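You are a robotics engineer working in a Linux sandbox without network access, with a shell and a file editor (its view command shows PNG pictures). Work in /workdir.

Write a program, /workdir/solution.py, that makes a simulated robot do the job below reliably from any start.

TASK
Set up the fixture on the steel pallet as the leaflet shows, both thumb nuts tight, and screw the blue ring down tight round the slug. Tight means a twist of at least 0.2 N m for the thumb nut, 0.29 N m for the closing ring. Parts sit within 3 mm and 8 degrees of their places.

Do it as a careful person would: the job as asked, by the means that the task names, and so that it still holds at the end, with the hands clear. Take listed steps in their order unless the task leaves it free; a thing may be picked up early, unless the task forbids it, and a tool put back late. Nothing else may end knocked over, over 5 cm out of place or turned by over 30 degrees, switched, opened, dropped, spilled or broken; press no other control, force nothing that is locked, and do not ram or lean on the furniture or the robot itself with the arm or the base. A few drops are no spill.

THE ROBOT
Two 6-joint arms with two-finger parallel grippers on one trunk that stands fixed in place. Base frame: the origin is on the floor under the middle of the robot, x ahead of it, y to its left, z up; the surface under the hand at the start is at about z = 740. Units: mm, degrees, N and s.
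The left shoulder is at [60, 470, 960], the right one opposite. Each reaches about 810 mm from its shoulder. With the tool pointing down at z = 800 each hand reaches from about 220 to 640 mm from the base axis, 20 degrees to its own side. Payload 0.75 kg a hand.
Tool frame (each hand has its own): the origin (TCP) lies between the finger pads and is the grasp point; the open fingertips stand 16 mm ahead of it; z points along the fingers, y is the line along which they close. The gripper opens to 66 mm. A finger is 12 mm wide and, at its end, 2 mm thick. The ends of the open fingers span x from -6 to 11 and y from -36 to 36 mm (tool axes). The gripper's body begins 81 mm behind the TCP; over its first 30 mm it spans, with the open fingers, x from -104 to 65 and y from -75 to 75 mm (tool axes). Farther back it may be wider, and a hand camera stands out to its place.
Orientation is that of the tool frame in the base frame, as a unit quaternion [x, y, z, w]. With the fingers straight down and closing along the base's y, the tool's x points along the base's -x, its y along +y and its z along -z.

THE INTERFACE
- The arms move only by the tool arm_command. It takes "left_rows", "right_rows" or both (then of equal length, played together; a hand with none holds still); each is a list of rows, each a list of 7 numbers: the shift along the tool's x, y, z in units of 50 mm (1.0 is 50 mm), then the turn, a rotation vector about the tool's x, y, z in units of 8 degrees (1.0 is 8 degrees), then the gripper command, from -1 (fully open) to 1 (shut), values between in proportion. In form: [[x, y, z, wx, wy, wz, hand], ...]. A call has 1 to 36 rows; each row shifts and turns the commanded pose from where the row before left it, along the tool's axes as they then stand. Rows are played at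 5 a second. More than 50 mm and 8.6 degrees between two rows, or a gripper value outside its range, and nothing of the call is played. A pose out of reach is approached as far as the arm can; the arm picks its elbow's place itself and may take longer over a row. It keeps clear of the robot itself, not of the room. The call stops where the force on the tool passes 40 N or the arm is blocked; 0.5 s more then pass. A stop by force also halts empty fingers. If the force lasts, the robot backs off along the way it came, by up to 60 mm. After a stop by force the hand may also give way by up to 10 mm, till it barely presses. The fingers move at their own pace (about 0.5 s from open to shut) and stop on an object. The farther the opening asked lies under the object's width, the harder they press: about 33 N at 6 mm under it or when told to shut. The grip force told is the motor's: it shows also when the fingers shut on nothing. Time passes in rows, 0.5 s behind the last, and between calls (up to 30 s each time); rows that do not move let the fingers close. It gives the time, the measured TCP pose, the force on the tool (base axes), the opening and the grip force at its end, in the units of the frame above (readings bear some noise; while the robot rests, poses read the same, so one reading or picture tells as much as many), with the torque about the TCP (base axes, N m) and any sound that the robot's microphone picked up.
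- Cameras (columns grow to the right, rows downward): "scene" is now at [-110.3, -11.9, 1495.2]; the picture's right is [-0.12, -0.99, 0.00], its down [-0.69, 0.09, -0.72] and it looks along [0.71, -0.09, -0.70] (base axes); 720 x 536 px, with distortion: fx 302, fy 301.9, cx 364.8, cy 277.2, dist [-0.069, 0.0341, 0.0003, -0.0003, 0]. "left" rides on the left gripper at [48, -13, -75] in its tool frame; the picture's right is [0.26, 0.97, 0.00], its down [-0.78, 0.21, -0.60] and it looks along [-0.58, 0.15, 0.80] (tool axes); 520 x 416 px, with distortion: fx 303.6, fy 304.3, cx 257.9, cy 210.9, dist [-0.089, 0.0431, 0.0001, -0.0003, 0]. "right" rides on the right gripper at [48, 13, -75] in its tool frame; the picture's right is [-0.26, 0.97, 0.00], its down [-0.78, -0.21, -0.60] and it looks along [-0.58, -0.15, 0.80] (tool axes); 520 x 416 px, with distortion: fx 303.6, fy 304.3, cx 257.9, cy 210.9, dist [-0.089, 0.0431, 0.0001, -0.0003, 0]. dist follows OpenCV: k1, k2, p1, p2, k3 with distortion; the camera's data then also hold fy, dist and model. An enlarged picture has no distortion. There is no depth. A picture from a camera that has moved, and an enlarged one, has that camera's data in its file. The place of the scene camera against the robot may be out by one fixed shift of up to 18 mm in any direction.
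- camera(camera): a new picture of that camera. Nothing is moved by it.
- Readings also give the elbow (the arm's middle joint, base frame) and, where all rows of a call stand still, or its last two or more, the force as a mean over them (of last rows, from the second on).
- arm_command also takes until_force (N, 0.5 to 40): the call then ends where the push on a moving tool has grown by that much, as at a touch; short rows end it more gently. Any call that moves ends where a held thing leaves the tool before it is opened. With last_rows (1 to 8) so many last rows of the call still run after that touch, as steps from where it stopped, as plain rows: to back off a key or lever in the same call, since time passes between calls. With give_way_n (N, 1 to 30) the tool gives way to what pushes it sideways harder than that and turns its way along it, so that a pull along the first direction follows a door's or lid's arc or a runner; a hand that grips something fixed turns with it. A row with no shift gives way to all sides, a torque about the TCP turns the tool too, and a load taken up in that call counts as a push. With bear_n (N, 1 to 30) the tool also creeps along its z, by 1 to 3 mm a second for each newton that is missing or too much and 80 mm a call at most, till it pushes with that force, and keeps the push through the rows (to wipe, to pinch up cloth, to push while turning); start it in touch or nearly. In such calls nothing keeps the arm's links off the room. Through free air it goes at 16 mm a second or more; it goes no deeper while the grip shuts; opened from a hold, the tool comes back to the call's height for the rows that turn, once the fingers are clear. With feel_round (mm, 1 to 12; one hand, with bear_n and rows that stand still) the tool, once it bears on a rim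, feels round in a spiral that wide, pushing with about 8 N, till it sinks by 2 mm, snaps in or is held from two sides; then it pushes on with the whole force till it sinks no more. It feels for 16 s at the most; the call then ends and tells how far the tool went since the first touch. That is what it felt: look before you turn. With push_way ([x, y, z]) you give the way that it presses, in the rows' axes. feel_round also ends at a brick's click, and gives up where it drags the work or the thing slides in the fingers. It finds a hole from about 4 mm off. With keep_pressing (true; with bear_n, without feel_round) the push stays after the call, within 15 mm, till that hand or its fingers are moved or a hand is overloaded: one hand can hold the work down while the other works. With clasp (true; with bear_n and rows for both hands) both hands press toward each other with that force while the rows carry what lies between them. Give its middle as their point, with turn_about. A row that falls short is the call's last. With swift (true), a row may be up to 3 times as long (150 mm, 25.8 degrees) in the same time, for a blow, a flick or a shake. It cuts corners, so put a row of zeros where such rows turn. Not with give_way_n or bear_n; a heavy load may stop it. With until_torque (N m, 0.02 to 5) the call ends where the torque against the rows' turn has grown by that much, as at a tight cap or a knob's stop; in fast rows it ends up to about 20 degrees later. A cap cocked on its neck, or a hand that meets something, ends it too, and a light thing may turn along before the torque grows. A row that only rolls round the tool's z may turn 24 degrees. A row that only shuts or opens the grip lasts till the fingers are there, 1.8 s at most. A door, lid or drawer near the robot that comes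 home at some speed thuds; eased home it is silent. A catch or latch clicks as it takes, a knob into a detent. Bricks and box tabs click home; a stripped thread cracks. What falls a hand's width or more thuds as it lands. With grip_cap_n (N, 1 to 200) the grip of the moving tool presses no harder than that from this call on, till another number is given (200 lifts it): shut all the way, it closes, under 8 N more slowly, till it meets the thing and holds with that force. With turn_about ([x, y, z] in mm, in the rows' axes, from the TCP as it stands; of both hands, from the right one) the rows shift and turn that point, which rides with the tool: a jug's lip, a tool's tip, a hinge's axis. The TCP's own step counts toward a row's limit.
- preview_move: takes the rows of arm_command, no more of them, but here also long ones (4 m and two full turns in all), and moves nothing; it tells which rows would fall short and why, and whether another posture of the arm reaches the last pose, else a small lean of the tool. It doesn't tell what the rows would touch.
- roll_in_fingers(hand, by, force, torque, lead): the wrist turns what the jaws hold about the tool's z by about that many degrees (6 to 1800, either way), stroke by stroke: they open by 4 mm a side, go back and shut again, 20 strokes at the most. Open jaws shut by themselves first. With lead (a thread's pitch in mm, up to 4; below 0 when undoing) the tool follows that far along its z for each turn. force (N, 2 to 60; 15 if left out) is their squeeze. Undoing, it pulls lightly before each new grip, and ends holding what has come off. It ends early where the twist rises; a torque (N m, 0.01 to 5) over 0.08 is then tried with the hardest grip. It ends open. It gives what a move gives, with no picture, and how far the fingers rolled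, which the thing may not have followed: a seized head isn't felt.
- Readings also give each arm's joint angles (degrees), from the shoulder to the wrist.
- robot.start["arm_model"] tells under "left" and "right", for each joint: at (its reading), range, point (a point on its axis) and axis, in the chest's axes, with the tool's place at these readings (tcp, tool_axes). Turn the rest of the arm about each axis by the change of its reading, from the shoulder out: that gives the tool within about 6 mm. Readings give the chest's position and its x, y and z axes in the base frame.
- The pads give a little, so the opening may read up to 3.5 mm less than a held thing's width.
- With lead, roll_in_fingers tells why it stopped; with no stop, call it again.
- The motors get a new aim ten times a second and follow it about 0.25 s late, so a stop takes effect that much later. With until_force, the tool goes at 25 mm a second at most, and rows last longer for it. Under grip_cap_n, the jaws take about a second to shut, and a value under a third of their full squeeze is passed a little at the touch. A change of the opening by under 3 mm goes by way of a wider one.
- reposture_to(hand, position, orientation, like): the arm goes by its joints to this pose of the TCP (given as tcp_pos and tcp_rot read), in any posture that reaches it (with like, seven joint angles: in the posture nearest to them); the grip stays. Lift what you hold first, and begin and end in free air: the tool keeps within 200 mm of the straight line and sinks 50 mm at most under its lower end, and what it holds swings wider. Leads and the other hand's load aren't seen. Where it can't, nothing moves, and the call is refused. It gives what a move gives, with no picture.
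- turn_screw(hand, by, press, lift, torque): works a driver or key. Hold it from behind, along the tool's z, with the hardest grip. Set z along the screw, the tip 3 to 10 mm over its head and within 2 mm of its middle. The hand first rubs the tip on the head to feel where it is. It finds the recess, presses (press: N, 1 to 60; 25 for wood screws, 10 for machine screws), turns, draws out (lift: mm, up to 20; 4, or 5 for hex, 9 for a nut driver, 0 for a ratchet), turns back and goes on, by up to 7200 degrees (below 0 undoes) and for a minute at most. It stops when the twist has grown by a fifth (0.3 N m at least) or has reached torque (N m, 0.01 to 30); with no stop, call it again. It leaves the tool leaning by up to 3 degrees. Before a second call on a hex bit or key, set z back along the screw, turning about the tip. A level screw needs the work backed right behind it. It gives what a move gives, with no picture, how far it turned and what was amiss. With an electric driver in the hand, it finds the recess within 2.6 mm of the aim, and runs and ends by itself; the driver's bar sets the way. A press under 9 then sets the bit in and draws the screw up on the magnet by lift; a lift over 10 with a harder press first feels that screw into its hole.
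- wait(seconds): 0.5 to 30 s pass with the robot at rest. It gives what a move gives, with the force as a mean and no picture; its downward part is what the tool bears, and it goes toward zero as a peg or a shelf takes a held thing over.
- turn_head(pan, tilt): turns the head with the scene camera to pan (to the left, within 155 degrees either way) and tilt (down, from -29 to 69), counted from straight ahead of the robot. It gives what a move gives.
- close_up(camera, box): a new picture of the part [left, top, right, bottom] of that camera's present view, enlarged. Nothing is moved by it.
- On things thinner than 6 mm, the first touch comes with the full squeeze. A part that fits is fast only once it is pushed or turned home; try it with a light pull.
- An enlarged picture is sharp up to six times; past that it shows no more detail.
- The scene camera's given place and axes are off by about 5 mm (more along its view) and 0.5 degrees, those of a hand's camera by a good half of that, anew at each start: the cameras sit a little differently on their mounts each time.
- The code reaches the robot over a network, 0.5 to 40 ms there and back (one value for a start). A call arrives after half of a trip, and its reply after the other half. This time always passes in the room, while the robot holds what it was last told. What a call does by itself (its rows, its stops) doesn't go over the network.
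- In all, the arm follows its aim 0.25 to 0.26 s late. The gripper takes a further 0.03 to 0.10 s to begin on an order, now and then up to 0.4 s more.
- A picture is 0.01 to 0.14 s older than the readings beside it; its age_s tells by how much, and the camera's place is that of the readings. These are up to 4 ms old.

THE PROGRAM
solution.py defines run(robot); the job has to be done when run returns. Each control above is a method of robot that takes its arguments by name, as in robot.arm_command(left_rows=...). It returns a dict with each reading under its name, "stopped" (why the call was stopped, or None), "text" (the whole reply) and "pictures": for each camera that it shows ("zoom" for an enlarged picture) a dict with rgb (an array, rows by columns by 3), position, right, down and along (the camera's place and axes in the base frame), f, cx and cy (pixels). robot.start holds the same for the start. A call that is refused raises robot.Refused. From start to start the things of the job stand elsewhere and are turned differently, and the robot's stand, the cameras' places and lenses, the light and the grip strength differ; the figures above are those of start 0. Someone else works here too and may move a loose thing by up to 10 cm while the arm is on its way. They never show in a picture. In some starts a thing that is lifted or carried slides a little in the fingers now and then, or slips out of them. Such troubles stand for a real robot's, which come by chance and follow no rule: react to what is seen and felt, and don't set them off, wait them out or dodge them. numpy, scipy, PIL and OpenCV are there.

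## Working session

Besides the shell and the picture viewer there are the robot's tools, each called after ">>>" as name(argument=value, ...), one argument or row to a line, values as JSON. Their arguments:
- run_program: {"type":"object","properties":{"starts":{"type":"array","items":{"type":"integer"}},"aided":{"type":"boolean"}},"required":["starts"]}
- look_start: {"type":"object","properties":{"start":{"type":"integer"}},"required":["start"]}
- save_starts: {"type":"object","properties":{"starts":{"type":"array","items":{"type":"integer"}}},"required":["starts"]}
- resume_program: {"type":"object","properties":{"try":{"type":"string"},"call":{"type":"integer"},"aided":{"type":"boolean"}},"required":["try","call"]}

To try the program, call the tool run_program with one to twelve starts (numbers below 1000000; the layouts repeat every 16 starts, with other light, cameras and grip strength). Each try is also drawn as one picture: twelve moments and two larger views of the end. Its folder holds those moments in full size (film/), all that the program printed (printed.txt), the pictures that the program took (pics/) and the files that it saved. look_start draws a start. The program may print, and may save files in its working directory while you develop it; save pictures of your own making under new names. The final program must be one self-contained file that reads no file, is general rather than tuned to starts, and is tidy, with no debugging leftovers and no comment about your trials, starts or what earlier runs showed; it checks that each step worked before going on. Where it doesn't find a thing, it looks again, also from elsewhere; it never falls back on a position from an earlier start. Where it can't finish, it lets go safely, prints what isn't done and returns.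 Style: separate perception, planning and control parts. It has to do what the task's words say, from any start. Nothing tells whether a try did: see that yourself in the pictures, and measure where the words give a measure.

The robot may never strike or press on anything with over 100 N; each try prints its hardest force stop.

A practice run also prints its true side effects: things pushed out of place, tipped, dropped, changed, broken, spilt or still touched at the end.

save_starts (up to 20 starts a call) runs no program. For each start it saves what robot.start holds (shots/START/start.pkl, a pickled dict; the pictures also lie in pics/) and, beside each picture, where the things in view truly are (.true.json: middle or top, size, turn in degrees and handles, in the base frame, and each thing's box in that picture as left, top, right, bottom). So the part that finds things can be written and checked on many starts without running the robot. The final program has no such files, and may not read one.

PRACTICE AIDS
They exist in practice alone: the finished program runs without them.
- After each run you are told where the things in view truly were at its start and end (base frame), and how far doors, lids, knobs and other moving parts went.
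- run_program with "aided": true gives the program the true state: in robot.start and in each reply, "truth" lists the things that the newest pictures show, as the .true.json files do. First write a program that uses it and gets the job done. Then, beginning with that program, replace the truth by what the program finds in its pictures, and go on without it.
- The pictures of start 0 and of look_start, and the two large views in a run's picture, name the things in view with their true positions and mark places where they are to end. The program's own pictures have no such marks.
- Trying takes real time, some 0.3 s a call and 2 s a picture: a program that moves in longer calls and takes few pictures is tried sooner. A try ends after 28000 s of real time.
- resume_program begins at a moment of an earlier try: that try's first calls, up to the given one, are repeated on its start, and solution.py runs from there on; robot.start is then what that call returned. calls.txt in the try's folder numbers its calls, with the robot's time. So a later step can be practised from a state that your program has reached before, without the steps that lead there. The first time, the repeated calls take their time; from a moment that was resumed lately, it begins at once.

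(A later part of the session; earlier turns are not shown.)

```bash
cd /workdir; cat src/g_arm.py
```

```text
class Calibration:
    """A Kalman filter for where a tool truly is, given its joint readings.

    Its state holds joint offsets, the joints' sag under the arm's own weight, a shift of the
    arm's base and a twist of the tool.
    """

    SIGMA = np.r_[[0.7, 0.7, 1.0, 2.6, 2.6, 2.8], [0.3, 0.3, 0.5, 0.8, 0.8, 0.3], [10, 10, 4], spread(1.0, 0.5)]

    def __init__(self, chain):
        self.chain = chain
        self.state, self.covariance = np.zeros(21), np.diag(self.SIGMA ** 2)

    def doubted(self):
        """A copy that is nearly as unsure as at first."""
        other = Calibration(self.chain)
        other.state, other.covariance = self.state, self.covariance + 0.6 * other.covariance
        return other

    def leverage(self, q):
        """How hard a weight at the hand bends each joint, about 1 at the most."""
        return -self.chain.jacobian(q, back=90)[2] / np.radians([1, 550, 300, 110, 110, 1e6])

    def pose(self, q):
        bent = q + self.state[:6] + self.state[6:12] * self.leverage(q)
        return shift(self.state[12:15]) @ self.chain.forward(bent) @ screw(self.state[15:], 0 * Z)

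    def bare(self, poses):
        """Poses of the tool, less the errors at both ends of the chain."""
        return shift(-self.state[12:15]) @ poses @ inverse(screw(self.state[15:], 0 * Z))

    def solve(self, pose):
        """The joint readings at which the tool is truly at this pose."""
        pose = self.bare(pose)
        offsets = self.state[:6] + self.state[6:12] * self.leverage(self.chain.solve(pose) - self.state[:6])
        return self.chain.solve(pose, offsets[2]) - offsets

    def sensitivity(self, q):
        joints = self.chain.jacobian(q)
        return np.hstack([joints, joints * self.leverage(q), np.eye(6)[:, :3], np.kron(np.eye(2), self.pose(q)[:3, :3])])

    def doubt(self, q):
        """The covariance of the tool's pose."""
        rows = self.sensitivity(q)
        return rows @ self.covariance @ rows.T + np.diag(spread(0.1, 0.03) ** 2)

    def learn(self, q, twist, covariance):
        """Takes in what a fit found, which began from doubt(q)."""
        before = self.doubt(q)
        gain = self.covariance @ self.sensitivity(q).T @ np.linalg.inv(before)
        self.state = self.state + gain @ twist
        self.covariance = self.covariance - gain @ (before - covariance) @ gain.T

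    def loosen(self, variances):
        """Lets the joint offsets wander, as they do with travel and load."""
        self.covariance[range(6), range(6)] += variances


class Friction:
    """A Kalman filter for each joint: how far its aim is off, and by what play it trails the aim."""

    SCATTER = np.array([0.09, 0.15, 0.22, 0.12, 0.16, 0.14])
    SOFTNESS = np.array([0.3, 1.0, 0.6, 0.5, 0.6, 0.4])

    def __init__(self):
        self.play = np.array([0.10, 1.10, 0.30, 0.14, 0.18, 0.14])
        self.covariance = np.zeros((6, 2, 2))
        self.covariance[:, 1, 1] = (0.25 * self.play) ** 2
        self.loosen(0.6)

    def loosen(self, degrees):
        self.covariance[:, 0, 0] += (degrees * self.SOFTNESS) ** 2

    def learn(self, way, misses):
        """Takes in by how much the joints that moved missed their goals; gives the errors of their aims."""
        rows = np.stack([np.abs(way), -way], 1)
        linked = np.einsum('jab,jb->ja', self.covariance, rows)
        gain = linked / ((rows * linked).sum(1) + self.SCATTER ** 2)[:, None]
        self.play = (self.play + gain[:, 1] * misses).clip(0.03, 1.8)
        self.covariance -= gain[:, :, None] * linked[:, None, :]
        self.covariance[:, 1, 1] += (0.03 * self.play * way) ** 2
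        return gain[:, 0] * misses


class Arm:
    """One soft arm. Its aims lead the joints by their play in a move, and rest on them afterwards."""

    FULL_OPENING, PAD_GIVE = 66.0, 1.5

    def __init__(self, link, side):
        self.link, self.side = link, side
        self.chain = Chain(link.reading['arm_model'][side], link.CHEST)
        self.calibration, self.friction = Calibration(self.chain), Friction()
        self.q = self.read_joints(link.reading)
        self.aim = self.q.copy()
        self.opening = self.FULL_OPENING
        self.load = self.hold = self.grip_width = None
        self.mount = inverse(self.chain.forward(self.q)) @ View(link.reading['pictures'][side]).pose

    # ---- state

    def read_joints(self, reading):
        """Joint angles from the coarse joint readings and the finer reading of the tool's pose."""
        q = self.chain.from_reading(reading[f'{self.side}_joint angles'])
        pose = frame(Rotation.from_quat(reading[f'{self.side}_tcp_rot']).as_matrix(), reading[f'{self.side}_tcp_pos'])
        weights = 1 / spread(0.12, 0.06)
        rows = np.vstack([self.chain.jacobian(q) * weights[:, None], np.eye(6) / 0.04])
        return q + np.linalg.lstsq(rows, np.r_[twist_to(self.chain.forward(q), pose) * weights, np.zeros(6)])[0]

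    def refresh(self):
        q = self.read_joints(self.link.reading)
        self.calibration.loosen(0.0006 * np.abs(q - self.q) + 0.003 * np.minimum(np.abs(q - self.q), 1.0))
        self.q = q
        self.carry_load()

    def carry_load(self):
        if self.load:
            self.load.pose = self.pose @ self.hold

    @property
    def pose(self):
        return self.calibration.pose(self.q)

    @property
    def width(self):
        return self.link.reading[f'{self.side}_gripper_width']

    @property
    def force(self):
        return np.array(self.link.reading[f'{self.side}_contact_force'])

    @property
    def twist(self):
        """The torque against a clockwise turn about the vertical."""
        return self.link.reading[f'{self.side}_torque'][2]

    def bodies(self, pose):
        """The fingers and the palm at a pose of the tool."""
        width = self.width + self.PAD_GIVE * bool(self.load)
        fingers = [Body('finger', pose @ shift(side * width / 2 * Y), FINGERS[side]) for side in (-1, 1)]
        return fingers + [Body('palm', pose)]

    # ---- motion

    def rows(self, aims):
        """Rows of arm_command that take the aim through these joint angles."""
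        poses = [self.chain.forward(aim) for aim in [self.aim] + aims]
        rows = []
        for start, end in zip(poses, poses[1:]):
            distance, angle = gap(start, end)
            rolls = distance < 1e-6 and norm(start[:3, 2] - end[:3, 2]) < 1e-8
            count = int(max(distance / 48, angle / (23.5 if rolls else 7.8))) + 1
            stops = [between(start, end, k / count) for k in range(count + 1)]
            for a, b in zip(stops, stops[1:]):
                twist = (twist_to(np.eye(4), inverse(a) @ b) / spread(50.0, 8.0)).round(7)
                rows.append([*map(float, twist), 1 - 2 * self.opening / self.FULL_OPENING])
        return rows

    def command(self, aims, **options):
        """Plays aims; gives why the arm stopped early, if it did."""
        rows, stopped = self.rows(aims), None
        while rows and not stopped:
            reply = self.link.call('arm_command', **{f'{self.side}_rows': rows[:36]}, **options)
            stopped = reply['stopped'] or ('a pose was out of reach' if 'out of reach' in reply['text'] else None)
            rows = rows[36:]
        self.aim = aims[-1]
        if stopped:
            self.forget_aim()
        return stopped

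    def forget_aim(self):
        self.aim = self.q.copy()
        self.friction.loosen(1.0)

    def lead(self, path):
        """The aims that take the joints through a path, and the way that each joint moves last."""
        way, turned, aims = np.zeros(6), self.q, []
        for q in path:
            moves = np.where(way * (q - turned) > 0, True, np.abs(q - turned) > np.where(way, 0.1, 0.03))
            way, turned = np.where(moves, np.sign(q - turned), way), np.where(moves, q, turned)
            aims.append(turned + way * self.friction.play)
        return aims, way, turned

    def follow(self, path, **options):
        """Takes the joints through a path in free air, a row for each point."""
        start = self.q
        aims, way, end = self.lead(path)
        stopped = self.command(aims + [aims[-1]] * (1 + (len(aims) > 1)) + [end], **options)
        if not stopped:
            self.friction.loosen(0.03 + 0.012 * np.abs(end - start).max())
            self.aim = self.aim + self.friction.learn(way, self.q - end) + 0.5 * (way == 0) * (self.q - end)
        return stopped

    def push(self, path, **options):
        """Like follow, but the arm may be held back on its way, and then keeps pushing."""
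        aims = self.lead(path)[0]
        return self.command(aims + aims[-1:], **options)

    def relax(self):
        self.command([self.q])

    def line(self, goal, step, start=None):
        """The joints' path for a straight move of the tool, gentle at both ends."""
        start = self.pose if start is None else start
        distance, angle = gap(start, goal)
        return [self.calibration.solve(between(start, goal, share)) for share in eased(max(distance / step, angle / 5))]

    def move(self, goal, step=25.0, **options):
        return self.follow(self.line(goal, step), **options)

    def dip(self, depth):
        """The joint angles after sinking by the shoulder alone, which leaves the other joints at rest."""
        return self.q + np.eye(6)[1] * depth / -self.chain.jacobian(self.q)[2, 1]

    def trim(self, goal, point, tolerance, axes, tries):
        """Brings the tool to a pose by as few joints as will do; gives the miss as a share of the tolerance.

        The miss is judged at a point that rides with the tool, along the columns of axes.
        """
        for attempt in range(tries + 1):
            pose = self.pose
            judge = np.eye(6)
            judge[:3, 3:] = np.cross(carry(pose, point) - pose[:3, 3], np.eye(3))
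            judge[:3] = np.linalg.solve(axes, judge[:3])
            judge /= tolerance[:, None]
            miss, rows = judge @ twist_to(pose, goal), judge @ self.chain.jacobian(self.q)
            worst = max(norm(miss[:2]), *np.abs(miss[2:]))
            if worst < 1 + 0.6 * attempt / tries or attempt == tries:
                return worst
            options = []
            for chosen in np.array(list(itertools.product((0, 1), repeat=6))[1:]):
                used = rows * chosen
                change = np.linalg.solve(used.T @ used + 0.3 * np.eye(6), used.T @ miss)
                options.append((((miss - used @ change) ** 2).sum() + 0.6 * ((used * Friction.SCATTER) ** 2).sum(), change))
            self.follow([self.q + min(options, key=lambda option: option[0])[1]])

    def set_opening(self, opening, **options):
        self.opening = float(np.clip(opening, 0, self.FULL_OPENING))
        self.command([self.aim], **options)


def eased(count):
    """Shares of a move of so many full steps, with shorter steps at both ends."""
    steps = np.ones(max(int(np.ceil(count)), 1))
    if count > 1.5:
        steps = np.r_[0.45, np.ones(int(np.ceil(count - 1.2))), 0.55, 0.2]
    return np.cumsum(steps) / steps.sum()


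class Link:
    """The robot, with its latest reading and both arms."""

    CHEST = np.array([0.0, 0.0, 960.0])

    def __init__(self, robot):
        self.robot, self.reading = robot, robot.start
        self.arms = [Arm(self, side) for side in ('left', 'right')]

    def call(self, name, **arguments):
        try:
            self.reading = getattr(self.robot, name)(**arguments)
        except self.robot.Refused as refusal:
            raise Setback(f'the robot refused a call: {refusal}') from refusal
        for arm in self.arms:
            arm.refresh()
        return self.reading

    def close_up(self, camera, zoom=1.0, way=Z):
        """An enlarged picture round a direction given in the camera's axes."""
        lens = self.robot.start['pictures'][camera]
        size = np.array(lens['rgb'].shape[1::-1])
        middle = np.array([lens['cx'], lens['cy']]) + lens['f'] * way[:2] / max(way[2], 1e-3)
        corner = (middle - size / zoom / 2).clip(0, size - size / zoom)
        box = [int(round(edge)) for edge in (*corner, *(corner + size / zoom))]
        return View(self.robot.close_up(camera=camera, box=box)['pictures']['zoom'])
```

```bash
cd /workdir; cat src/h_plan.py
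```

```text
# =====================================================================================
# PLANNING
# =====================================================================================

TIP = 16.0
DOWNWARD = turn(Y, 180)
SAFE_TILTS = dict(pin=(), slug=(8,), nut=(10, 20), ring=(15, 30), chuck=(15, 30), riser=(15, 30), jaw=())


class Grasp:
    """A way to hold a part: the tool's pose in the part's frame, and the width between the pads.

    The fingers' middle line crosses the anchor, so deep behind their tips, and leans about the
    closing line. A steep grasp may leave the part on its edge, to settle by itself; tips are such poses.
    """

    def __init__(self, kind, anchor, depth, yaw, lean, width, cost):
        middle = 0.5 if kind in ('nut', 'ring') else 2.0
        self.pose = shift(anchor) @ turn(Z, yaw) @ turn(Y, lean) @ DOWNWARD @ shift(-middle, 0, depth - TIP)
        self.width, self.lean, self.depth = width, lean, depth
        self.cost = cost + abs(lean) / 60 + (min(abs(lean), 50) / 45) ** 2
        self.opening = min(width + 13, Arm.FULL_OPENING)
        self.tilts = np.array([0] + [tilt for tilt in SAFE_TILTS[kind] if abs(lean) - tilt > 20])
        skin = SHAPES[kind].skin
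        turns = [turn(heading(yaw + 90), -np.sign(lean) * tilt) for tilt in self.tilts]
        edges = [skin[carry(tip, skin)[:, 2].argmin()] for tip in turns]
        self.tips = np.array([shift(edge) @ tip @ shift(-edge) for tip, edge in zip(turns, edges)])


def make_grasps(kind):
    leans = [sign * lean for lean in (0, 5, 10, 15, 20, 27, 35, 42, 48) for sign in (1, -1)][1:]
    steep = [sign * lean for lean in (55, 62, 75, 90, 105, 120, 132, 138, 150, 165) for sign in (1, -1)]
    table = dict(
        pin=(10.0, [0], leans + steep[:8], [((0, 0, 30), 7, 0), ((0, 0, 29), 3, 0.5), ((0, 0, 28), 0.5, 1.0)]),
        slug=(25.0, [0], leans + steep[:8], [((0, 0, 49), 7, 0), ((0, 0, 42), 7, 0.3), ((0, 0, 42), 3, 0.7)]),
        nut=(26.0, [0], leans + steep, [((0, 0, 11), 6.5, 0), ((0, 0, 11), 4, 0.4), ((0, 0, 13), 4, 0.6), ((0, 0, 11), 2, 0.9)]),
        ring=(58.0, [0], leans + steep, [((0, 0, 16), 7, 0), ((0, 0, 19), 5, 0.4)]),
        chuck=(46.0, range(0, 180, 15), leans + steep[:4], [((0, 0, 24), 7, 0)]),
        riser=(56.0, [0], leans + steep[:4], [((0, 0, 8), 5.5, 0), ((0, 0, 8), 3, 0.4)]),
        jaw=(36.0, [90, -90], leans + steep[:8], [((0, 2.5, 34), 7, 0), ((0, 2.5, 30), 3, 0.4), ((0, 4, 26), 0, 1.0)]))
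    width, yaws, leans, anchors = table[kind]
    return [Grasp(kind, anchor, depth, yaw, lean, width, cost) for anchor, depth, cost in anchors for yaw in yaws for lean in leans]


def make_symmetries(kind):
    """The motions that leave a part as it is."""
    step = 15 if kind in ROUND_KINDS else 360 if kind == 'jaw' else 180
    flips = [np.eye(4)] + [turn(X, 180, Z * HEIGHT[kind] / 2)] * (kind in ('pin', 'slug', 'riser'))
    return [flip @ turn(Z, yaw) for flip in flips for yaw in range(0, 360, step)]


GRASPS = {kind: make_grasps(kind) for kind in HEIGHT}
SLIDING_GRASPS = [Grasp('riser', (x, 0, 8), 4, 0, lean, 56.0, abs(x) / 60) for x in (-62, -45, 45, 62) for lean in (0, 20, -20, 35, -35)]
SYMMETRIES = {kind: np.array(make_symmetries(kind)) for kind in HEIGHT}


@functools.lru_cache(64)
def hand_points(opening, outermost=False):
    """Points on the gripper and the margin that each should keep; the margins grow toward the wrist."""
    points = np.vstack([FINGERS[side].skin + side * opening / 2 * Y for side in (-1, 1)] + [SHAPES['palm'].skin])
    if outermost:
        points = points[ConvexHull(points).vertices]
    return points, 0.6 + 0.055 * (TIP - points[:, 2])


def resting(part, pose):
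    """The pose at which a part so turned rests on the board, with its middle over that origin."""
    pose = pose @ shift(-part.shape.middle)
    return shift(Z * (BOARD_Z - part.at(pose).skin[:, 2].min())) @ pose


def settled(part, pose):
    """The pose that a part takes when it is left on the board."""
    skin = part.at(pose).skin
    return swing(pose[:3, 2], Z, skin[skin[:, 2].argmin()]) @ pose if pose[2, 2] > 0.75 else pose


class Planner:
    """Chooses grasps, resting places and paths."""

    APPROACH, SQUEEZE = 42.0, 2.0

    def __init__(self, world):
        self.world, self.shunned = world, []

    def strain(self, arm, poses, rise):
        """How awkward it is for the arm to be at each pose and to rise from it; infinite if it can't."""
        bare = arm.calibration.bare(poses)
        slack = np.minimum(arm.chain.slack(bare), arm.chain.slack(shift(Z * rise) @ bare))
        _, _, bend, twist, pitch, roll = np.moveaxis(arm.chain.solve(bare), -1, 0)
        lean = np.degrees(np.arccos(np.clip(-bare[..., 2, 2], -1, 1)))
        able = (slack > 2) & (lean < 53) & (bend < 150) & (pitch > 22) & (pitch < 118) & (abs(twist) < 80) & (abs(roll) < 163)
        cost = 1.5 * (1 - slack / 30).clip(0) ** 2 + (roll / 200) ** 2 + (twist / 70) ** 2 + (lean / 60) ** 2
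        for other, pose in self.shunned:
            if other is arm:
                apart = np.abs(poses - pose)[..., :3, :] / (0.25, 0.25, 0.25, 15)
                cost = cost + 1.5 * (apart.max((-2, -1)) < 1)
        return np.where(able, cost, np.inf)

    def room(self, pose, opening, part):
        """How much room the open hand has to spare at a pose and on its way there."""
        room = np.inf
        for back, outermost in ((0, True), (0, False), (15, False), (self.APPROACH, False)):
            if room > -self.SQUEEZE:
                points, margins = hand_points(opening, outermost)
                room = min(room, self.world.clearance(carry(pose @ shift(-back * Z), points), margins, [part]))
        return room

    def crowding(self, pose, opening, part):
        """A cost for want of room; the hand gives up its margins only as a last resort."""
        room = self.room(pose, opening, part)
        return np.inf if room <= -self.SQUEEZE else 1.2 * max(0.0, 1 - room / 5) ** 2 + (room < 0) * (5 - 2 * room)

    def easiest(self, part, tools, strains, opening):
        """The cost and the index of the easiest of some poses of the tool at a part."""
        best = (np.inf, None)
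        for k in np.argsort(strains):
            if strains[k] >= best[0]:
                break
            cost = strains[k] + self.crowding(tools[k], opening, part)
            if cost < best[0]:
                best = (cost, k)
        return best

    def has_room(self, part, pose, room):
        """Whether a part at a pose would keep so far from all things but the board."""
        skin, skip = part.at(pose).skin, [part, self.world.board]
        return self.world.clearance(skin + 25 * Z, room, skip) >= 0 and all(
            body.distance(skin).min() >= room for body in self.world.bodies
            if body not in skip and norm(body.middle - skin.mean(0)) < body.shape.radius + part.shape.radius + room)

    def free_spots(self, part, count):
        """Upright poses of a part on the board with room round them, those nearest to the pallet first."""
        world, spots = self.world, []
        half = BOARD_SIZE / 2 - 30
        grid = [(x, y, 0) for x in np.arange(-half[0], half[0], 20) for y in np.arange(-half[1], half[1], 20)]
        points = sorted(carry(world.board.pose, grid), key=lambda p: norm(p - world.pallet.pose[:3, 3]) + 0.4 * p[0])
        yaws = (0,) if part.kind in ROUND_KINDS else (0, 90, 45, 135)
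        for point, yaw, room in ((p, yaw, room) for room in (24, 12) for p in points for yaw in yaws):
            if len(spots) < count and all(norm(point - spot[:3, 3]) > 55 for spot in spots):
                pose = frame(world.board.pose[:3, :3], point) @ turn(Z, yaw)
                overhang = (np.abs(carry(inverse(world.board.pose), part.at(pose).skin)[:, :2]) - BOARD_SIZE / 2).max()
                if overhang < -10 and self.has_room(part, pose, room):
                    spots.append(pose)
        return spots

    def transfer(self, part, seats):
        """The next move on the cheapest way of a part to one of the seats; it may end at a resting place."""
        search = Search(self, part, seats)
        best = search.solve()
        if best.cost > Search.RESTAGING + 0.5:
            spots = self.free_spots(part, 22)
            yaws = range(0, 360, 45) if part.kind == 'jaw' else (0,)
            best = search.solve('upright', [spot @ turn(Z, yaw) for spot in spots[:12] for yaw in yaws])
            if best.cost > 3 * Search.RESTAGING and part.kind not in ('riser', 'chuck'):
                poses = [resting(part, spot @ turn(Z, yaw) @ turn(X, -90)) for spot in spots for yaw in range(0, 360, 30)]
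                best = search.solve('lying', [pose for pose in poses if self.has_room(part, pose, 5)])
        if part.kind == 'riser' and best.cost > 3 * Search.RESTAGING:
            slide = self.slide(part)
            return slide if slide.arm else best
        return best

    def slide(self, part):
        """A short slide that frees a plate which can be gripped only near an end."""
        best, spins = Transfer(np.inf), SYMMETRIES[part.kind]
        moves = [shift(length * heading(angle)) for length in (30, 55) for angle in range(0, 360, 30)]
        moves = [move for move in moves if self.has_room(part, move @ part.pose, 8)
                 and self.has_room(part, between(np.eye(4), move, 0.4) @ part.pose, 0)]
        for arm, grasp, start in itertools.product(self.world.link.arms, SLIDING_GRASPS, part.pose @ spins):
            tools = np.array([np.eye(4)] + moves) @ start @ grasp.pose
            strains = self.strain(arm, tools, 15)
            cost = grasp.cost + strains[0]
            if moves and cost < best.cost and self.room(tools[0], grasp.opening, part) > 0:
                extra, k = self.easiest(part, tools[1:], strains[1:], grasp.opening)
                if cost + extra < best.cost:
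                    best = Transfer(cost + extra, arm, grasp, start, moves[k] @ start, slides=True)
        return best

    def refuge(self, arm):
        """A pose on the board at which the arm can leave its load: upright, or else as it is."""
        part = arm.load
        spots = self.free_spots(part, 8)
        yaws = range(0, 360, 180 if part.kind in ('riser', 'chuck') else 30)
        for stance in (np.eye(4), swing(part.pose[2, :3], Z)) * bool(spots):
            poses = np.array([resting(part, spot @ turn(Z, yaw) @ stance) for spot in spots for yaw in yaws])
            tools = poses @ inverse(arm.hold)
            k = self.easiest(part, tools, self.strain(arm, tools, 20), round(arm.grip_width + 9))[1]
            if k is not None:
                return poses[k]

    def strokes(self, part):
        """The arm, the grasp and the poses of an upright part through which one stroke turns it farthest."""
        poses = np.array([part.pose @ turn(Z, yaw) for yaw in range(0, 360, 5)])
        best = (0, None, None, None)
        for grasp, arm in itertools.product(GRASPS[part.kind], self.world.link.arms):
            if abs(grasp.lean) <= 20 and grasp.depth > 6:
                tools = poses @ grasp.pose
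                rolls = arm.chain.solve(arm.calibration.bare(tools))[:, 5]
                able = np.isfinite(self.strain(arm, tools, 12)) & (np.abs(rolls) < 153)
                order = np.array([k for k in np.argsort(rolls) if able[k]], int)
                run = max(np.split(order, np.flatnonzero(np.diff(rolls[order]) > 9) + 1), key=len)
                merit = len(run) / (1 + abs(grasp.lean) / 15)
                if merit > best[0] and all(self.room(tool, grasp.width + 9, part) > 0 for tool in tools[run[::4]]):
                    best = (merit, arm, grasp, poses[run])
        return best[1:]

    def route(self, arm, goal):
        """A path of the joints to a pose, no higher than it needs to be; None if there is none."""
        points, margins = hand_points(round(max(arm.opening, arm.width)))
        skip = [arm.load]
        if arm.load:
            skin = carry(arm.hold, arm.load.shape.skin)
            points, margins = np.vstack([points, skin]), np.r_[margins, np.zeros(len(skin))]
        ends = [arm.pose, goal]
        lows = [carry(end, points)[:, 2].min() for end in ends]
        for level, tuck in itertools.product(min(lows) + np.arange(0, 260, 15), (0, 70)):
            tops = []
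            for end, low in zip(ends, lows):
                inward = unit((arm.chain.shoulder - end[:3, 3]) * (1, 1, 0))
                tops.append(shift(Z * max(0.0, level - low) + tuck * inward * (level - low > 60)) @ end)
            first, last = (arm.calibration.solve(top) for top in tops)
            distance, angle = gap(*tops)
            count = max(distance / (30 if arm.load else 38), angle / 7, np.abs(last - first).max() / 7)
            across = [first + share * (last - first) for share in eased(count)]
            if distance < 8 and angle < 4 or all(
                    self.world.clearance(carry(arm.calibration.pose(q), points), margins + 12, skip) >= 0
                    for q in np.linspace(first, last, int(count * 2) + 2)):
                up = arm.line(tops[0], 30) if gap(ends[0], tops[0])[0] > 1 else []
                down = arm.line(goal, 25, tops[1]) if gap(goal, tops[1])[0] > 1 else []
                return up + across + down


class Transfer:
    """A plan to move a part once: to a seat, or to a resting place if that is None."""

    def __init__(self, cost, arm=None, grasp=None, start=None, end=None, seat=None, slides=False):
        self.cost, self.arm, self.grasp, self.start, self.end = cost, arm, grasp, start, end
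        self.seat, self.slides = seat, slides


class Search:
    """Finds the cheapest chain of up to three moves that brings a part to a seat.

    Two tables tell, for each stop and each hold, what it costs to pick the part up there and to
    place it there. They begin as lower bounds, and are made exact where the cheapest chain runs.
    """

    PICK, PLACE = 0, 1
    RESTAGING = 2.2

    def __init__(self, planner, part, seats):
        self.planner, self.part, self.seats = planner, part, seats
        self.holds = list(itertools.product(planner.world.link.arms, GRASPS[part.kind]))
        self.stops, self.chosen = [], {}
        self.costs = np.zeros((2, 0, len(self.holds)))
        self.add('start', [part.pose])
        self.add('seat', [seat.pose for seat in seats])

    def options(self, action, role, poses, hold):
        """For each of the poses, those that come to the same, and what they cost if nothing is near."""
        (arm, grasp), same, extra = hold, SYMMETRIES[self.part.kind], 0.0
        if action == self.PLACE:
            same = same[same[:, 2, 2] > 0]
            if role == 'upright':
                same, extra = (same[:, None] @ grasp.tips).reshape(-1, 4, 4), np.tile(grasp.tilts / 25, len(same))
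        options = np.array(poses)[:, None] @ same
        tools = options @ grasp.pose
        points, margins = hand_points(grasp.opening, True)
        lowest = (tools[..., 2, :3] @ points.T - margins).min(-1) + tools[..., 2, 3]
        strains = self.planner.strain(arm, tools, self.seats[0].hover if role == 'seat' else 18)
        return options, np.where(lowest > (BENCH_Z if role == 'start' else BOARD_Z), strains + extra, np.inf)

    def add(self, role, poses):
        costs = np.full((2, len(poses), len(self.holds)), np.inf)
        for action in dict(start=[self.PICK], seat=[self.PLACE]).get(role, [self.PICK, self.PLACE]):
            for k, hold in enumerate(self.holds):
                costs[action, :, k] = self.options(action, role, poses, hold)[1].min(1)
        self.stops += [(role, pose) for pose in poses]
        self.costs = np.concatenate([self.costs, costs], 1)

    def make_exact(self, action, stop, k):
        (role, pose), grasp = self.stops[stop], self.holds[k][1]
        (options,), (strains,) = self.options(action, role, [pose], self.holds[k])
        opening = grasp.opening if action == self.PICK else grasp.width + 7
        self.costs[action, stop, k], best = self.planner.easiest(self.part, options @ grasp.pose, strains, opening)
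        self.chosen[action, stop, k] = None if best is None else options[best]

    def cheapest_chain(self):
        """The cost of the cheapest chain by the tables, and the entries that it runs through."""
        done = np.array([role == 'seat' for role, _ in self.stops])
        grasps = np.array([grasp.cost for _, grasp in self.holds])
        to_go, layers = np.where(done, 0, np.inf), []
        for _ in range(3):
            placing = self.costs[self.PLACE] + to_go[:, None]
            moving = self.costs[self.PICK] + grasps + placing.min(0)
            to_go = np.where(done, 0, moving.min(1) + self.RESTAGING)
            layers.append((moving.argmin(1), placing.argmin(0)))
        entries, stop = [], 0
        for holds, ends in reversed(layers):
            if not done[stop]:
                entries += [(self.PICK, stop, holds[stop]), (self.PLACE, ends[holds[stop]], holds[stop])]
                stop = ends[holds[stop]]
        return to_go[0] - self.RESTAGING, entries

    def solve(self, role=None, poses=()):
        """The first move of the cheapest chain, after more stops have been added."""
        if poses:
            self.add(role, poses)
        while True:
            cost, entries = self.cheapest_chain()
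            if not np.isfinite(cost):
                return Transfer(np.inf)
            rough = [entry for entry in entries if entry not in self.chosen]
            if not rough:
                _, stop, k = entries[1]
                seat = self.seats[stop - 1] if self.stops[stop][0] == 'seat' else None
                return Transfer(cost, *self.holds[k], self.chosen[entries[0]], self.chosen[entries[1]], seat)
            self.make_exact(*rough[0])


class Seat:
    """Where a part belongs on the pallet, and the heights over the pallet's foot on its way there.

    The part's foot is clear of everything at top, meets its guide at entry, and slides freely down to
    rest. From there a threaded part is screwed down till it takes a twist, in N m.
    """

    def __init__(self, name, kind, pallet, place, entry, top=None, rest=None, twist=None):
        z = place[2, 3]
        self.name, self.kind, self.pallet, self.place, self.twist = name, kind, pallet, place, twist
        self.entry, self.hover, self.rest = entry - z, (top or entry) + 13 - z, (rest or z) - z
        self.part = self.borne = None

    @property
    def pose(self):
        return self.pallet.pose @ self.place

    @property
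    def finished(self):
        return self.part is not None and (self.twist is None or self.borne is not None)

    @property
    def fault(self):
        if not self.finished:
            return f'{self.name} is not tight' if self.part else f'{self.name} is not in place'
        if self.twist and self.borne < self.twist:
            return f'{self.name} may not be tight, as the fingers slip on it at {self.borne:.2f} N m'

    def height(self, part):
        """How far a part is above the seat."""
        return (part.middle - carry(self.pose, part.shape.middle))[2]

    def guides(self, part):
        """Whether a part is in this seat's guide, at whatever height."""
        aside = (part.middle - carry(self.pose, part.shape.middle))[:2]
        return part.kind == self.kind and norm(aside) < 4 and self.height(part) < self.entry + 3

    def holds(self, part):
        """Whether a part has gone in as far as it slides."""
        upright = np.max((part.pose @ SYMMETRIES[self.kind])[:, 2, 2]) > np.cos(np.radians(6))
        return self.guides(part) and upright and self.height(part) < self.rest + 3.2


def make_seats(pallet):
    """The seats in the leaflet's order, in groups within which the order is free."""
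    chuck = PALLET_TOP + RISER_TOP
    flange, boss = chuck + FLANGE_TOP, chuck + BOSS_TOP
    floor = boss - BORE_DEPTH
    slug_top = floor + HEIGHT['slug']
    return [
        [Seat('a dowel pin', 'pin', pallet, shift(x, 0, PALLET_TOP - PIN_DEPTH), PALLET_TOP) for x in (-PIN_X, PIN_X)],
        [Seat('the riser', 'riser', pallet, shift(PALLET_TOP * Z), STUD_TOP)],
        [Seat('the chuck body', 'chuck', pallet, shift(chuck * Z), STUD_TOP)],
        [Seat('a thumb nut', 'nut', pallet, shift(x, 0, flange), STUD_TOP, rest=flange + 8.0, twist=0.2)
         for x in (-STUD_X, STUD_X)],
        [Seat('a soft jaw', 'jaw', pallet, shift(floor * Z) @ turn(Z, yaw), boss) for yaw in (0, 180)],
        [Seat('the slug', 'slug', pallet, shift(floor * Z), floor + HEIGHT['jaw'])],
        [Seat('the ring', 'ring', pallet, shift(RING_Z * Z), slug_top - 26, top=slug_top, rest=RING_Z + 6, twist=0.29)]]
```

```bash
cd /workdir; cat src/i_job.py
```

```text
# =====================================================================================
# THE JOB
# =====================================================================================

class Handler:
    """Picks parts up and puts them down."""

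    def __init__(self, world):
        self.world, self.planner = world, Planner(world)

    def park(self, arm):
        """Takes a hand out to its own side, clear of the other hand and of the scene camera's view."""
        side = np.sign(arm.chain.shoulder[1])
        goal = shift(330, side * 470, 1030) @ DOWNWARD
        if gap(arm.pose, goal)[0] > 30:
            if self.world.terrain is None:
                arm.follow(list(arm.q + np.outer(eased(10), arm.calibration.solve(goal) - arm.q)))
            else:
                self.travel(arm, goal)

    def make_way(self, arm):
        for other in self.world.link.arms:
            if other is not arm:
                self.park(other)

    def travel(self, arm, goal):
        path = self.planner.route(arm, goal)
        if path is None:
            raise Setback('there is no free path')
        self.check(arm, arm.follow(path) if path else None)

    def check(self, arm, stopped=None):
        """Makes sure that a move ran to its end and that the load is still in the fingers."""
        if arm.load and arm.width < arm.grip_width - 4:
            self.world.bodies.remove(arm.load)
            kind, arm.load = arm.load.kind, None
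            raise Setback(f'the {kind} slipped out of the fingers')
        if stopped:
            raise Setback(f'the arm was stopped: {stopped}')

    def carry_out(self, part, plan):
        arm, seat = plan.arm, plan.seat
        spin = inverse(seat.pose) @ plan.end if seat else None
        self.pick(part, plan)
        if seat:
            self.enter(arm, seat, spin)
            self.sink(arm, seat, spin)
            self.release(arm)
            self.gauge(arm, seat, part, 1.0 if seat.height(part) < seat.rest + 1.2 else 2.5)
        elif plan.slides:
            self.slide(arm, plan)
        else:
            self.set_down(arm, plan.end)

    # ---- picking

    def pick(self, part, plan):
        arm, grasp = plan.arm, plan.grasp
        part.pose, hold = plan.start, inverse(grasp.pose)
        self.make_way(arm)
        arm.opening = grasp.opening
        self.travel(arm, part.pose @ grasp.pose @ shift(-Planner.APPROACH * Z))
        self.world.confirm(arm, part)
        goal = part.pose @ inverse(hold)
        above = goal @ shift(-0.6 * Planner.APPROACH * Z)
        self.check(arm, arm.follow(arm.line(above, 12) + arm.line(goal @ shift(-3 * Z), 8, above)))
        self.world.confirm(arm, part)
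        goal = part.pose @ inverse(hold)
        arm.trim(goal, 10 * Z, spread((0.9, 0.9, 1.3), 1.5), np.eye(3), 4)
        arm.set_opening(0, grip_cap_n=200)
        if abs(arm.width + arm.PAD_GIVE - grasp.width) > 3:
            arm.set_opening(grasp.opening)
            raise Setback(f'the fingers did not close on the {part.kind} as they should')
        self.take(arm, part, hold)

    @staticmethod
    def take(arm, part, planned):
        """Notes a part as held: closing has centred it between the pads and laid it along them."""
        offset = twist_to(planned, inverse(arm.pose) @ part.pose)
        offset[1] = offset[3] = offset[5] = 0
        arm.load, arm.hold, arm.grip_width = part, screw(offset, planned[:3, 3]) @ planned, arm.width
        part.sigma = spread((1.2, 0.4, 1.2), (1.0, 3.0, 1.5))
        arm.carry_load()
        arm.friction.loosen(0.5)
        arm.calibration.loosen(0.02)

    def release(self, arm):
        """Lets go of the load where it is and draws the fingers back."""
        part = arm.load
        arm.relax()
        arm.load = None
        self.world.put(part, 1.5)
        arm.set_opening(arm.grip_width + 9)
        arm.friction.loosen(0.5)
        self.check(arm, arm.move(arm.pose @ shift(-32 * Z), 10))
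        return part

    def withdraw(self, arm):
        """Frees a hand from whatever it was doing, and leaves its load on the board."""
        if not arm.load and arm.opening == 0:
            arm.set_opening(arm.width + 9)
        self.lift(arm, 45)
        if arm.load:
            end = self.planner.refuge(arm)
            if end is None:
                raise Setback(f'there is no place for the {arm.load.kind}')
            self.set_down(arm, end)

    def lift(self, arm, height):
        """Raises a hand that is low, drawing it toward the shoulder as far as its reach demands."""
        pose = arm.pose
        if pose[2, 3] < BOARD_Z + 170:
            goal = shift(height * (Z if arm.load else unit(Z - pose[:3, 2]))) @ pose
            shortfall = max(0.0, 3 - arm.chain.slack(arm.calibration.bare(goal)))
            arm.move(shift(-shortfall * unit(arm.chain.wrist(goal))) @ goal, 10)

    def lower_and_open(self, arm):
        """Lets go of the load on whatever lies under it."""
        drop = arm.load.skin[:, 2].min() - BENCH_Z
        arm.push(arm.line(shift(-drop * Z) @ arm.pose, 5), until_force=12)
        self.release(arm)

    # ---- placing

    def sight(self, arm, point):
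        """Measures the held part against the things below it."""
        sighting = self.world.look(arm, point, overhead=True)
        self.check(arm)
        return sighting

    def line_up(self, arm, pose, gap_mm, tolerance, tries):
        """Brings the held part over a pose, on the arc along which the shoulder would lower it there."""
        arc = arm.chain.jacobian(arm.q)[:3, 1]
        arc = arc / arc[2]
        return arm.trim(shift(gap_mm * arc) @ pose @ inverse(arm.hold), arm.hold[:3, 3], tolerance, np.c_[X, Y, arc], tries)

    def set_down(self, arm, end):
        """Rests the held part on the board."""
        part = arm.load
        self.travel(arm, shift(18 * Z) @ end @ inverse(arm.hold))
        self.sight(arm, part.middle)
        end = shift(Z * (BOARD_Z - part.at(end).skin[:, 2].min())) @ end
        arm.move(shift(6 * Z) @ end @ inverse(arm.hold), 8)
        self.line_up(arm, end, 5, spread(2.5, 1.5), 2)
        arm.push(arm.line(shift(-3 * Z) @ end @ inverse(arm.hold), 3))
        self.check(arm)
        self.release(arm)
        part.pose = shift((part.pose - end)[:3, 3] * (1, 1, 0)) @ settled(part, end)
        self.world.put(part, 2.0)

    def slide(self, arm, plan):
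        """Draws the held part along the ground."""
        self.check(arm, arm.move(shift(1.5 * Z) @ plan.end @ inverse(plan.start) @ arm.pose, 5))
        part = self.release(arm)
        part.pose = shift((part.pose - plan.end)[:3, 3] * (1, 1, 0)) @ plan.end

    def enter(self, arm, seat, spin):
        """Starts the held part into its guide; spin is the turn that it is to have in its seat."""
        part = arm.load

        def tool(height):
            return shift(height * Z) @ seat.pose @ spin @ inverse(arm.hold)

        self.travel(arm, tool(seat.hover))
        self.sight(arm, part.pose[:3, 3] - 5 * Z)
        for attempt in range(5):
            self.check(arm, arm.move(tool(seat.entry + 4.5), 7))
            self.sight(arm, part.pose[:3, 3])
            yaw = 0.4 if part.kind in ('riser', 'chuck') else 1.5
            miss = self.line_up(arm, shift(seat.entry * Z) @ seat.pose @ spin, 3.2, spread((0.45, 0.45, 1.5), (1.0, 1.0, yaw)), 8)
            start = seat.height(part)
            dip = arm.dip(seat.height(part) - seat.entry + 1.5)
            stopped = arm.push([(arm.q + dip) / 2, dip, dip] + arm.line(tool(seat.entry - 6.5), 2.5, arm.calibration.pose(dip)))
            if not stopped and seat.height(part) > seat.entry - 4 and arm.force[2] < 6:
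                stopped = arm.push(arm.line(tool(seat.entry - 9), 3))
            say('   enter', part.kind, f'miss {miss:.1f} from {start - seat.entry:.1f} to {seat.height(part) - seat.entry:.1f}', twist_to(seat.pose, part.pose)[:2], arm.force)
            self.check(arm, stopped)
            if seat.height(part) < seat.entry - 4:
                return
            arm.relax()
            arm.move(tool(seat.entry + 9), 7)
        raise Setback(f'{seat.name} does not go in')

    def sink(self, arm, seat, spin):
        """Lowers a started part till it rests."""
        part = arm.load
        for beyond in (2, 5, 8):
            goal = shift((seat.rest - beyond) * Z) @ seat.pose @ spin
            stopped = arm.push(arm.line(goal @ inverse(arm.hold), 5), until_force=14)
            say('   sink', part.kind, f'{seat.height(part):.1f}', twist_to(seat.pose, part.pose)[:2], arm.force)
            self.check(arm)
            if seat.height(part) < seat.rest + (12 if stopped else 1.2):
                return

    def gauge(self, arm, seat, part, doubt=2.5):
        """Measures how high a part that was let go sits in its guide, where it is known within the doubt."""
        part.sigma = spread((0.5, 0.5, doubt), 1.5)
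        sighting = self.world.look(arm, part.middle, overhead=True)
        if sighting.share(part) < 0.68 or abs(seat.height(part) - seat.rest) > 2:
            upright = swing(part.axis, Z, part.middle) @ part.pose
            lowest = shift(seat.pose[:3, 3] - upright[:3, 3]) @ upright
            sighting.seek(part, [shift(height * Z) @ lowest for height in np.arange(0, seat.entry + 3, 3.5)])
        if sighting.share(part) < 0.4:
            self.world.bodies.remove(part)
            raise Setback(f'{seat.name} is not where it was put')
        say('   gauge', f'{seat.height(part):.1f}', twist_to(seat.pose, part.pose)[:2], f'{angle_between(part.axis, Z):.1f}', f'{sighting.share(part):.2f}')
        return seat.height(part)


class Turner:
    """Screws a nut or the ring down: stroke by stroke with a light grip, then tight with the full one."""

    STROKE_GRIPS = dict(nut=25, ring=15)
    RESISTANCE, WRIST_FRICTION, WRIST_STIFFNESS = 0.13, 0.045, 0.09

    def __init__(self, handler, seat):
        self.handler, self.seat, self.part = handler, seat, seat.part
        self.arm, self.grasp, poses = handler.planner.strokes(self.part)
        if self.arm is None:
            raise Setback(f'no hand can turn {seat.name}')
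        self.sweep = 5.0 * (len(poses) - 1)
        self.opening = min(self.grasp.width + 10, Arm.FULL_OPENING)
        self.first = inverse(self.part.pose) @ poses[0] @ self.grasp.pose
        self.wanted = 1.5 * seat.twist + self.WRIST_FRICTION

    def screw_down(self):
        """Gives the twist that the part bore in the end."""
        say('SCREW', self.seat.name, self.arm.side, self.grasp.lean, self.sweep)
        handler, arm, twists = self.handler, self.arm, []
        handler.make_way(arm)
        arm.opening = self.opening
        handler.travel(arm, self.part.pose @ self.first @ shift(-30 * Z))
        self.height()
        handler.check(arm, arm.move(self.part.pose @ self.first, 8))
        height = self.height()
        free = height > 0.6
        for _ in range(6):
            if free:
                self.run_down()
            twist = self.tighten()
            height, free = self.height(), twist < self.RESISTANCE and not twists
            if not free:
                twists.append(twist)
            if len(twists) == 3 or twist > 1.1 * self.seat.twist:
                break
        if twists and height > 2.5:
            self.back_off()
            raise Setback(f'{self.seat.name} jams before it is down')
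        handler.check(arm, arm.move(arm.pose @ shift(-32 * Z), 10))
        if not twists:
            raise Setback(f'{self.seat.name} does not get tight')
        return max(twists)

    def height(self):
        return self.handler.gauge(self.arm, self.seat, self.part)

    def grip(self, force):
        """Closes the fingers round the part where a stroke begins."""
        arm = self.arm
        arm.trim(self.part.pose @ self.first, 10 * Z, spread((0.8, 0.8, 1.8), (1.0, 1.0, 5)), np.eye(3), 4)
        arm.set_opening(0, grip_cap_n=force)
        if abs(arm.width + arm.PAD_GIVE - self.grasp.width) > 3:
            raise Setback(f'the fingers did not close on {self.seat.name} as they should')

    def swing_back(self):
        """Opens the fingers and turns them back to where a stroke begins; gives the angle."""
        arm = self.arm
        arm.set_opening(self.opening, grip_cap_n=200)
        angle = (bearing((self.part.pose @ self.first)[:3, 1]) - bearing(arm.pose[:3, 1]) + 20) % 360 - 20
        self.handler.check(arm, arm.follow(self.arc(-angle)))
        return angle

    def arc(self, angle, press=0.0):
        """The joints' path that takes the hand clockwise round the part, leaning on it by so many mm."""
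        arm = self.arm
        if self.grasp.lean == 0:
            return [arm.dip(press) + np.eye(6)[5] * share * angle for share in eased(abs(angle) / 22)]
        return [arm.calibration.solve(shift(-press * Z) @ turn(Z, -share * angle, self.part.middle) @ arm.pose)
                for share in eased(abs(angle) / 6)]

    def run_down(self):
        """Turns the part till it resists."""
        arm, unseen = self.arm, 0.0
        for stroke in range(int(3300 / self.sweep) + 1):
            self.grip(self.STROKE_GRIPS[self.part.kind])
            resists = arm.push(self.arc(self.sweep, 1.5), until_torque=self.RESISTANCE)
            strayed = norm((carry(arm.pose, 10 * Z) - self.part.middle)[:2]) > 4
            say('   stroke', stroke, f'{arm.q[5]:.0f}', arm.pose[:3, 3] - self.part.pose[:3, 3], arm.force, f'{arm.twist:.2f}', bool(resists), 'strayed' * int(strayed))
            unseen += self.swing_back()
            if resists or strayed or unseen > 500:
                unseen = 0.0
                if self.height() < 0.3 or resists:
                    return
        raise Setback(f'{self.seat.name} does not run down')

    def tighten(self):
        """Turns on in small steps; gives the highest twist that lasted for two readings.

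        Where the fingers slip early, a quick turn follows, in which they hold more.
        """
        arm = self.arm
        self.grip(200)
        lead, pose, angle, twists = arm.aim - arm.q, arm.pose, 0.0, [0.0, 0.0]
        while angle < min(42, self.sweep) and min(twists[-2:]) < self.wanted:
            angle += np.clip((self.wanted - arm.twist) / self.WRIST_STIFFNESS, 0.8, 3.0)
            aim = arm.calibration.solve(turn(Z, -angle, self.part.middle) @ pose) + lead
            self.handler.check(arm, arm.command([arm.aim + np.eye(6)[5] * (aim - arm.aim) if self.grasp.lean == 0 else aim]))
            twists.append(arm.twist)
            say(f'      tighten {angle:.1f} {arm.twist:.2f}', arm.force)
        borne = float(np.convolve(twists, (0.5, 0.5)).max()) - self.WRIST_FRICTION
        if borne < 1.25 * self.seat.twist and self.sweep > 90:
            stopped = arm.push(self.arc(40), until_torque=self.wanted)
            say('   quick', stopped, arm.pose[:3, 3] - self.part.pose[:3, 3], arm.force)
        self.swing_back()
        return borne

    def back_off(self):
        """Undoes the part by one stroke."""
        self.arm.follow(self.arc(self.sweep))
        self.arm.set_opening(0, grip_cap_n=200)
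        self.arm.push(self.arc(-self.sweep, 1.5), until_torque=2 * self.wanted)


class Job:
    """The steps of the leaflet, each checked before the next begins."""

    HEAD_POSES = ((3, 52, 1.0), (3, 48, 1.4), (20, 50, 1.4), (-15, 50, 1.4))
    LOOKOUTS = ((400, 230, -90), (330, 120, 0), (380, 150, 80))
    STEPS_PER_GROUP = 22

    def __init__(self, robot):
        self.link = Link(robot)
        self.world = World(self.link)
        self.handler = Handler(self.world)
        self.groups = []

    def work(self):
        self.begin()
        for seats in self.groups:
            self.complete(seats)

    def begin(self):
        for arm in self.link.arms:
            self.world.calibrate_camera(arm)
            self.handler.park(arm)
        for head_pose in self.HEAD_POSES:
            view = self.world.find_kit(*head_pose)
            if view:
                self.groups = make_seats(self.world.pallet)
                return self.world.survey(view)
        raise Setback('the pallet is nowhere to be seen')

    def complete(self, seats):
        """Fills a group of seats, taking stock after each setback."""
        trouble = None
        for _ in range(self.STEPS_PER_GROUP):
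            try:
                if trouble:
                    self.recover(seats)
                trouble = None
                self.step(seats)
            except Setback as setback:
                print(f'Trying again, because {setback}.')
                say('SETBACK', setback)
                trouble = setback
            if all(seat.finished for seat in seats) and not trouble:
                return
        raise Setback(trouble or f'{seats[0].name} does not get to its place')

    def step(self, seats):
        for seat in seats:
            if seat.part and not seat.finished:
                seat.borne = Turner(self.handler, seat).screw_down()
                say('BORNE', seat.name, seat.borne)
                return
        empty = [seat for seat in seats if not seat.part]
        if empty:
            self.advance(empty)
            self.note_seated(seats)

    def loose(self, kind):
        return [body for body in self.world.bodies if body.loose and body.kind == kind]

    def note_seated(self, seats):
        for seat in seats:
            if seat.part not in self.world.bodies:
                seat.part = next((part for part in self.loose(seat.kind) if seat.holds(part)), None)
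                if seat.part:
                    seat.part.loose, seat.part.sigma = False, spread(0.2, 0.3)

    def advance(self, seats):
        """Brings one part to one of the empty seats, or a step nearer to it."""
        handler, kind = self.handler, seats[0].kind
        if not self.loose(kind):
            self.search(kind)
        stuck = [part for part in self.loose(kind) if any(seat.guides(part) for seat in seats)]
        plans = [(handler.planner.transfer(part, seats), part) for part in stuck or self.loose(kind)]
        plan, part = min(plans, key=lambda entry: entry[0].cost)
        if plan.arm is None:
            self.world.refute(part)
            raise Setback(f'no hand can take the {kind}')
        say('PLAN', kind, plan.arm.side, f'cost {plan.cost:.2f} lean {plan.grasp.lean} depth {plan.grasp.depth} seat {bool(plan.seat)}', part.middle, plan.start[:3, 2], plan.end[:3, 3], plan.end[:3, 2])
        try:
            handler.carry_out(part, plan)
        except Setback:
            handler.planner.shunned.append((plan.arm, (plan.end if plan.arm.load else plan.start) @ plan.grasp.pose))
            raise

    def clear_hands(self):
        for arm in self.link.arms:
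            self.handler.withdraw(arm)
        for arm in self.link.arms:
            self.handler.park(arm)

    def recover(self, seats):
        """Frees the hands and looks at the whole bench again."""
        self.clear_hands()
        self.world.survey(self.world.mosaic(), seats)
        self.note_seated(seats)

    def search(self, kind):
        """Looks for a part that the survey missed: farther round, then from the hands."""
        self.clear_hands()
        self.world.survey(self.world.mosaic(4, 3, 1.4))
        for arm, (x, y, yaw) in itertools.product(self.link.arms, self.LOOKOUTS):
            if not self.loose(kind):
                side = np.sign(arm.chain.shoulder[1])
                self.handler.make_way(arm)
                arm.opening = arm.FULL_OPENING
                self.handler.travel(arm, shift(x, side * y, BOARD_Z + 165) @ turn(Z, side * yaw) @ DOWNWARD)
                self.world.scan(arm)
        if not self.loose(kind):
            self.world.refuted.clear()
            raise Setback(f'the {kind} is nowhere to be seen')

    def stand_down(self):
        """Lets go of everything and takes the hands away from the work."""
        for arm in self.link.arms:
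            for action in (self.handler.withdraw, lambda arm: arm.load and self.handler.lower_and_open(arm), self.handler.park):
                try:
                    action(arm)
                except Setback as setback:
                    print(f'While clearing the {arm.side} hand, {setback}.')

    def undone(self):
        seats = [seat for group in self.groups for seat in group]
        return [seat.fault for seat in seats if seat.fault] if seats else ['nothing is in place']


def run(robot):
    job = Job(robot)
    try:
        job.work()
    except Setback as setback:
        print(f'Giving up, because {setback}.')
    job.stand_down()
    undone = job.undone()
    print('Not done: ' + '; '.join(undone) + '.' if undone else 'The fixture is set up, and both nuts and the ring are tight.')
```

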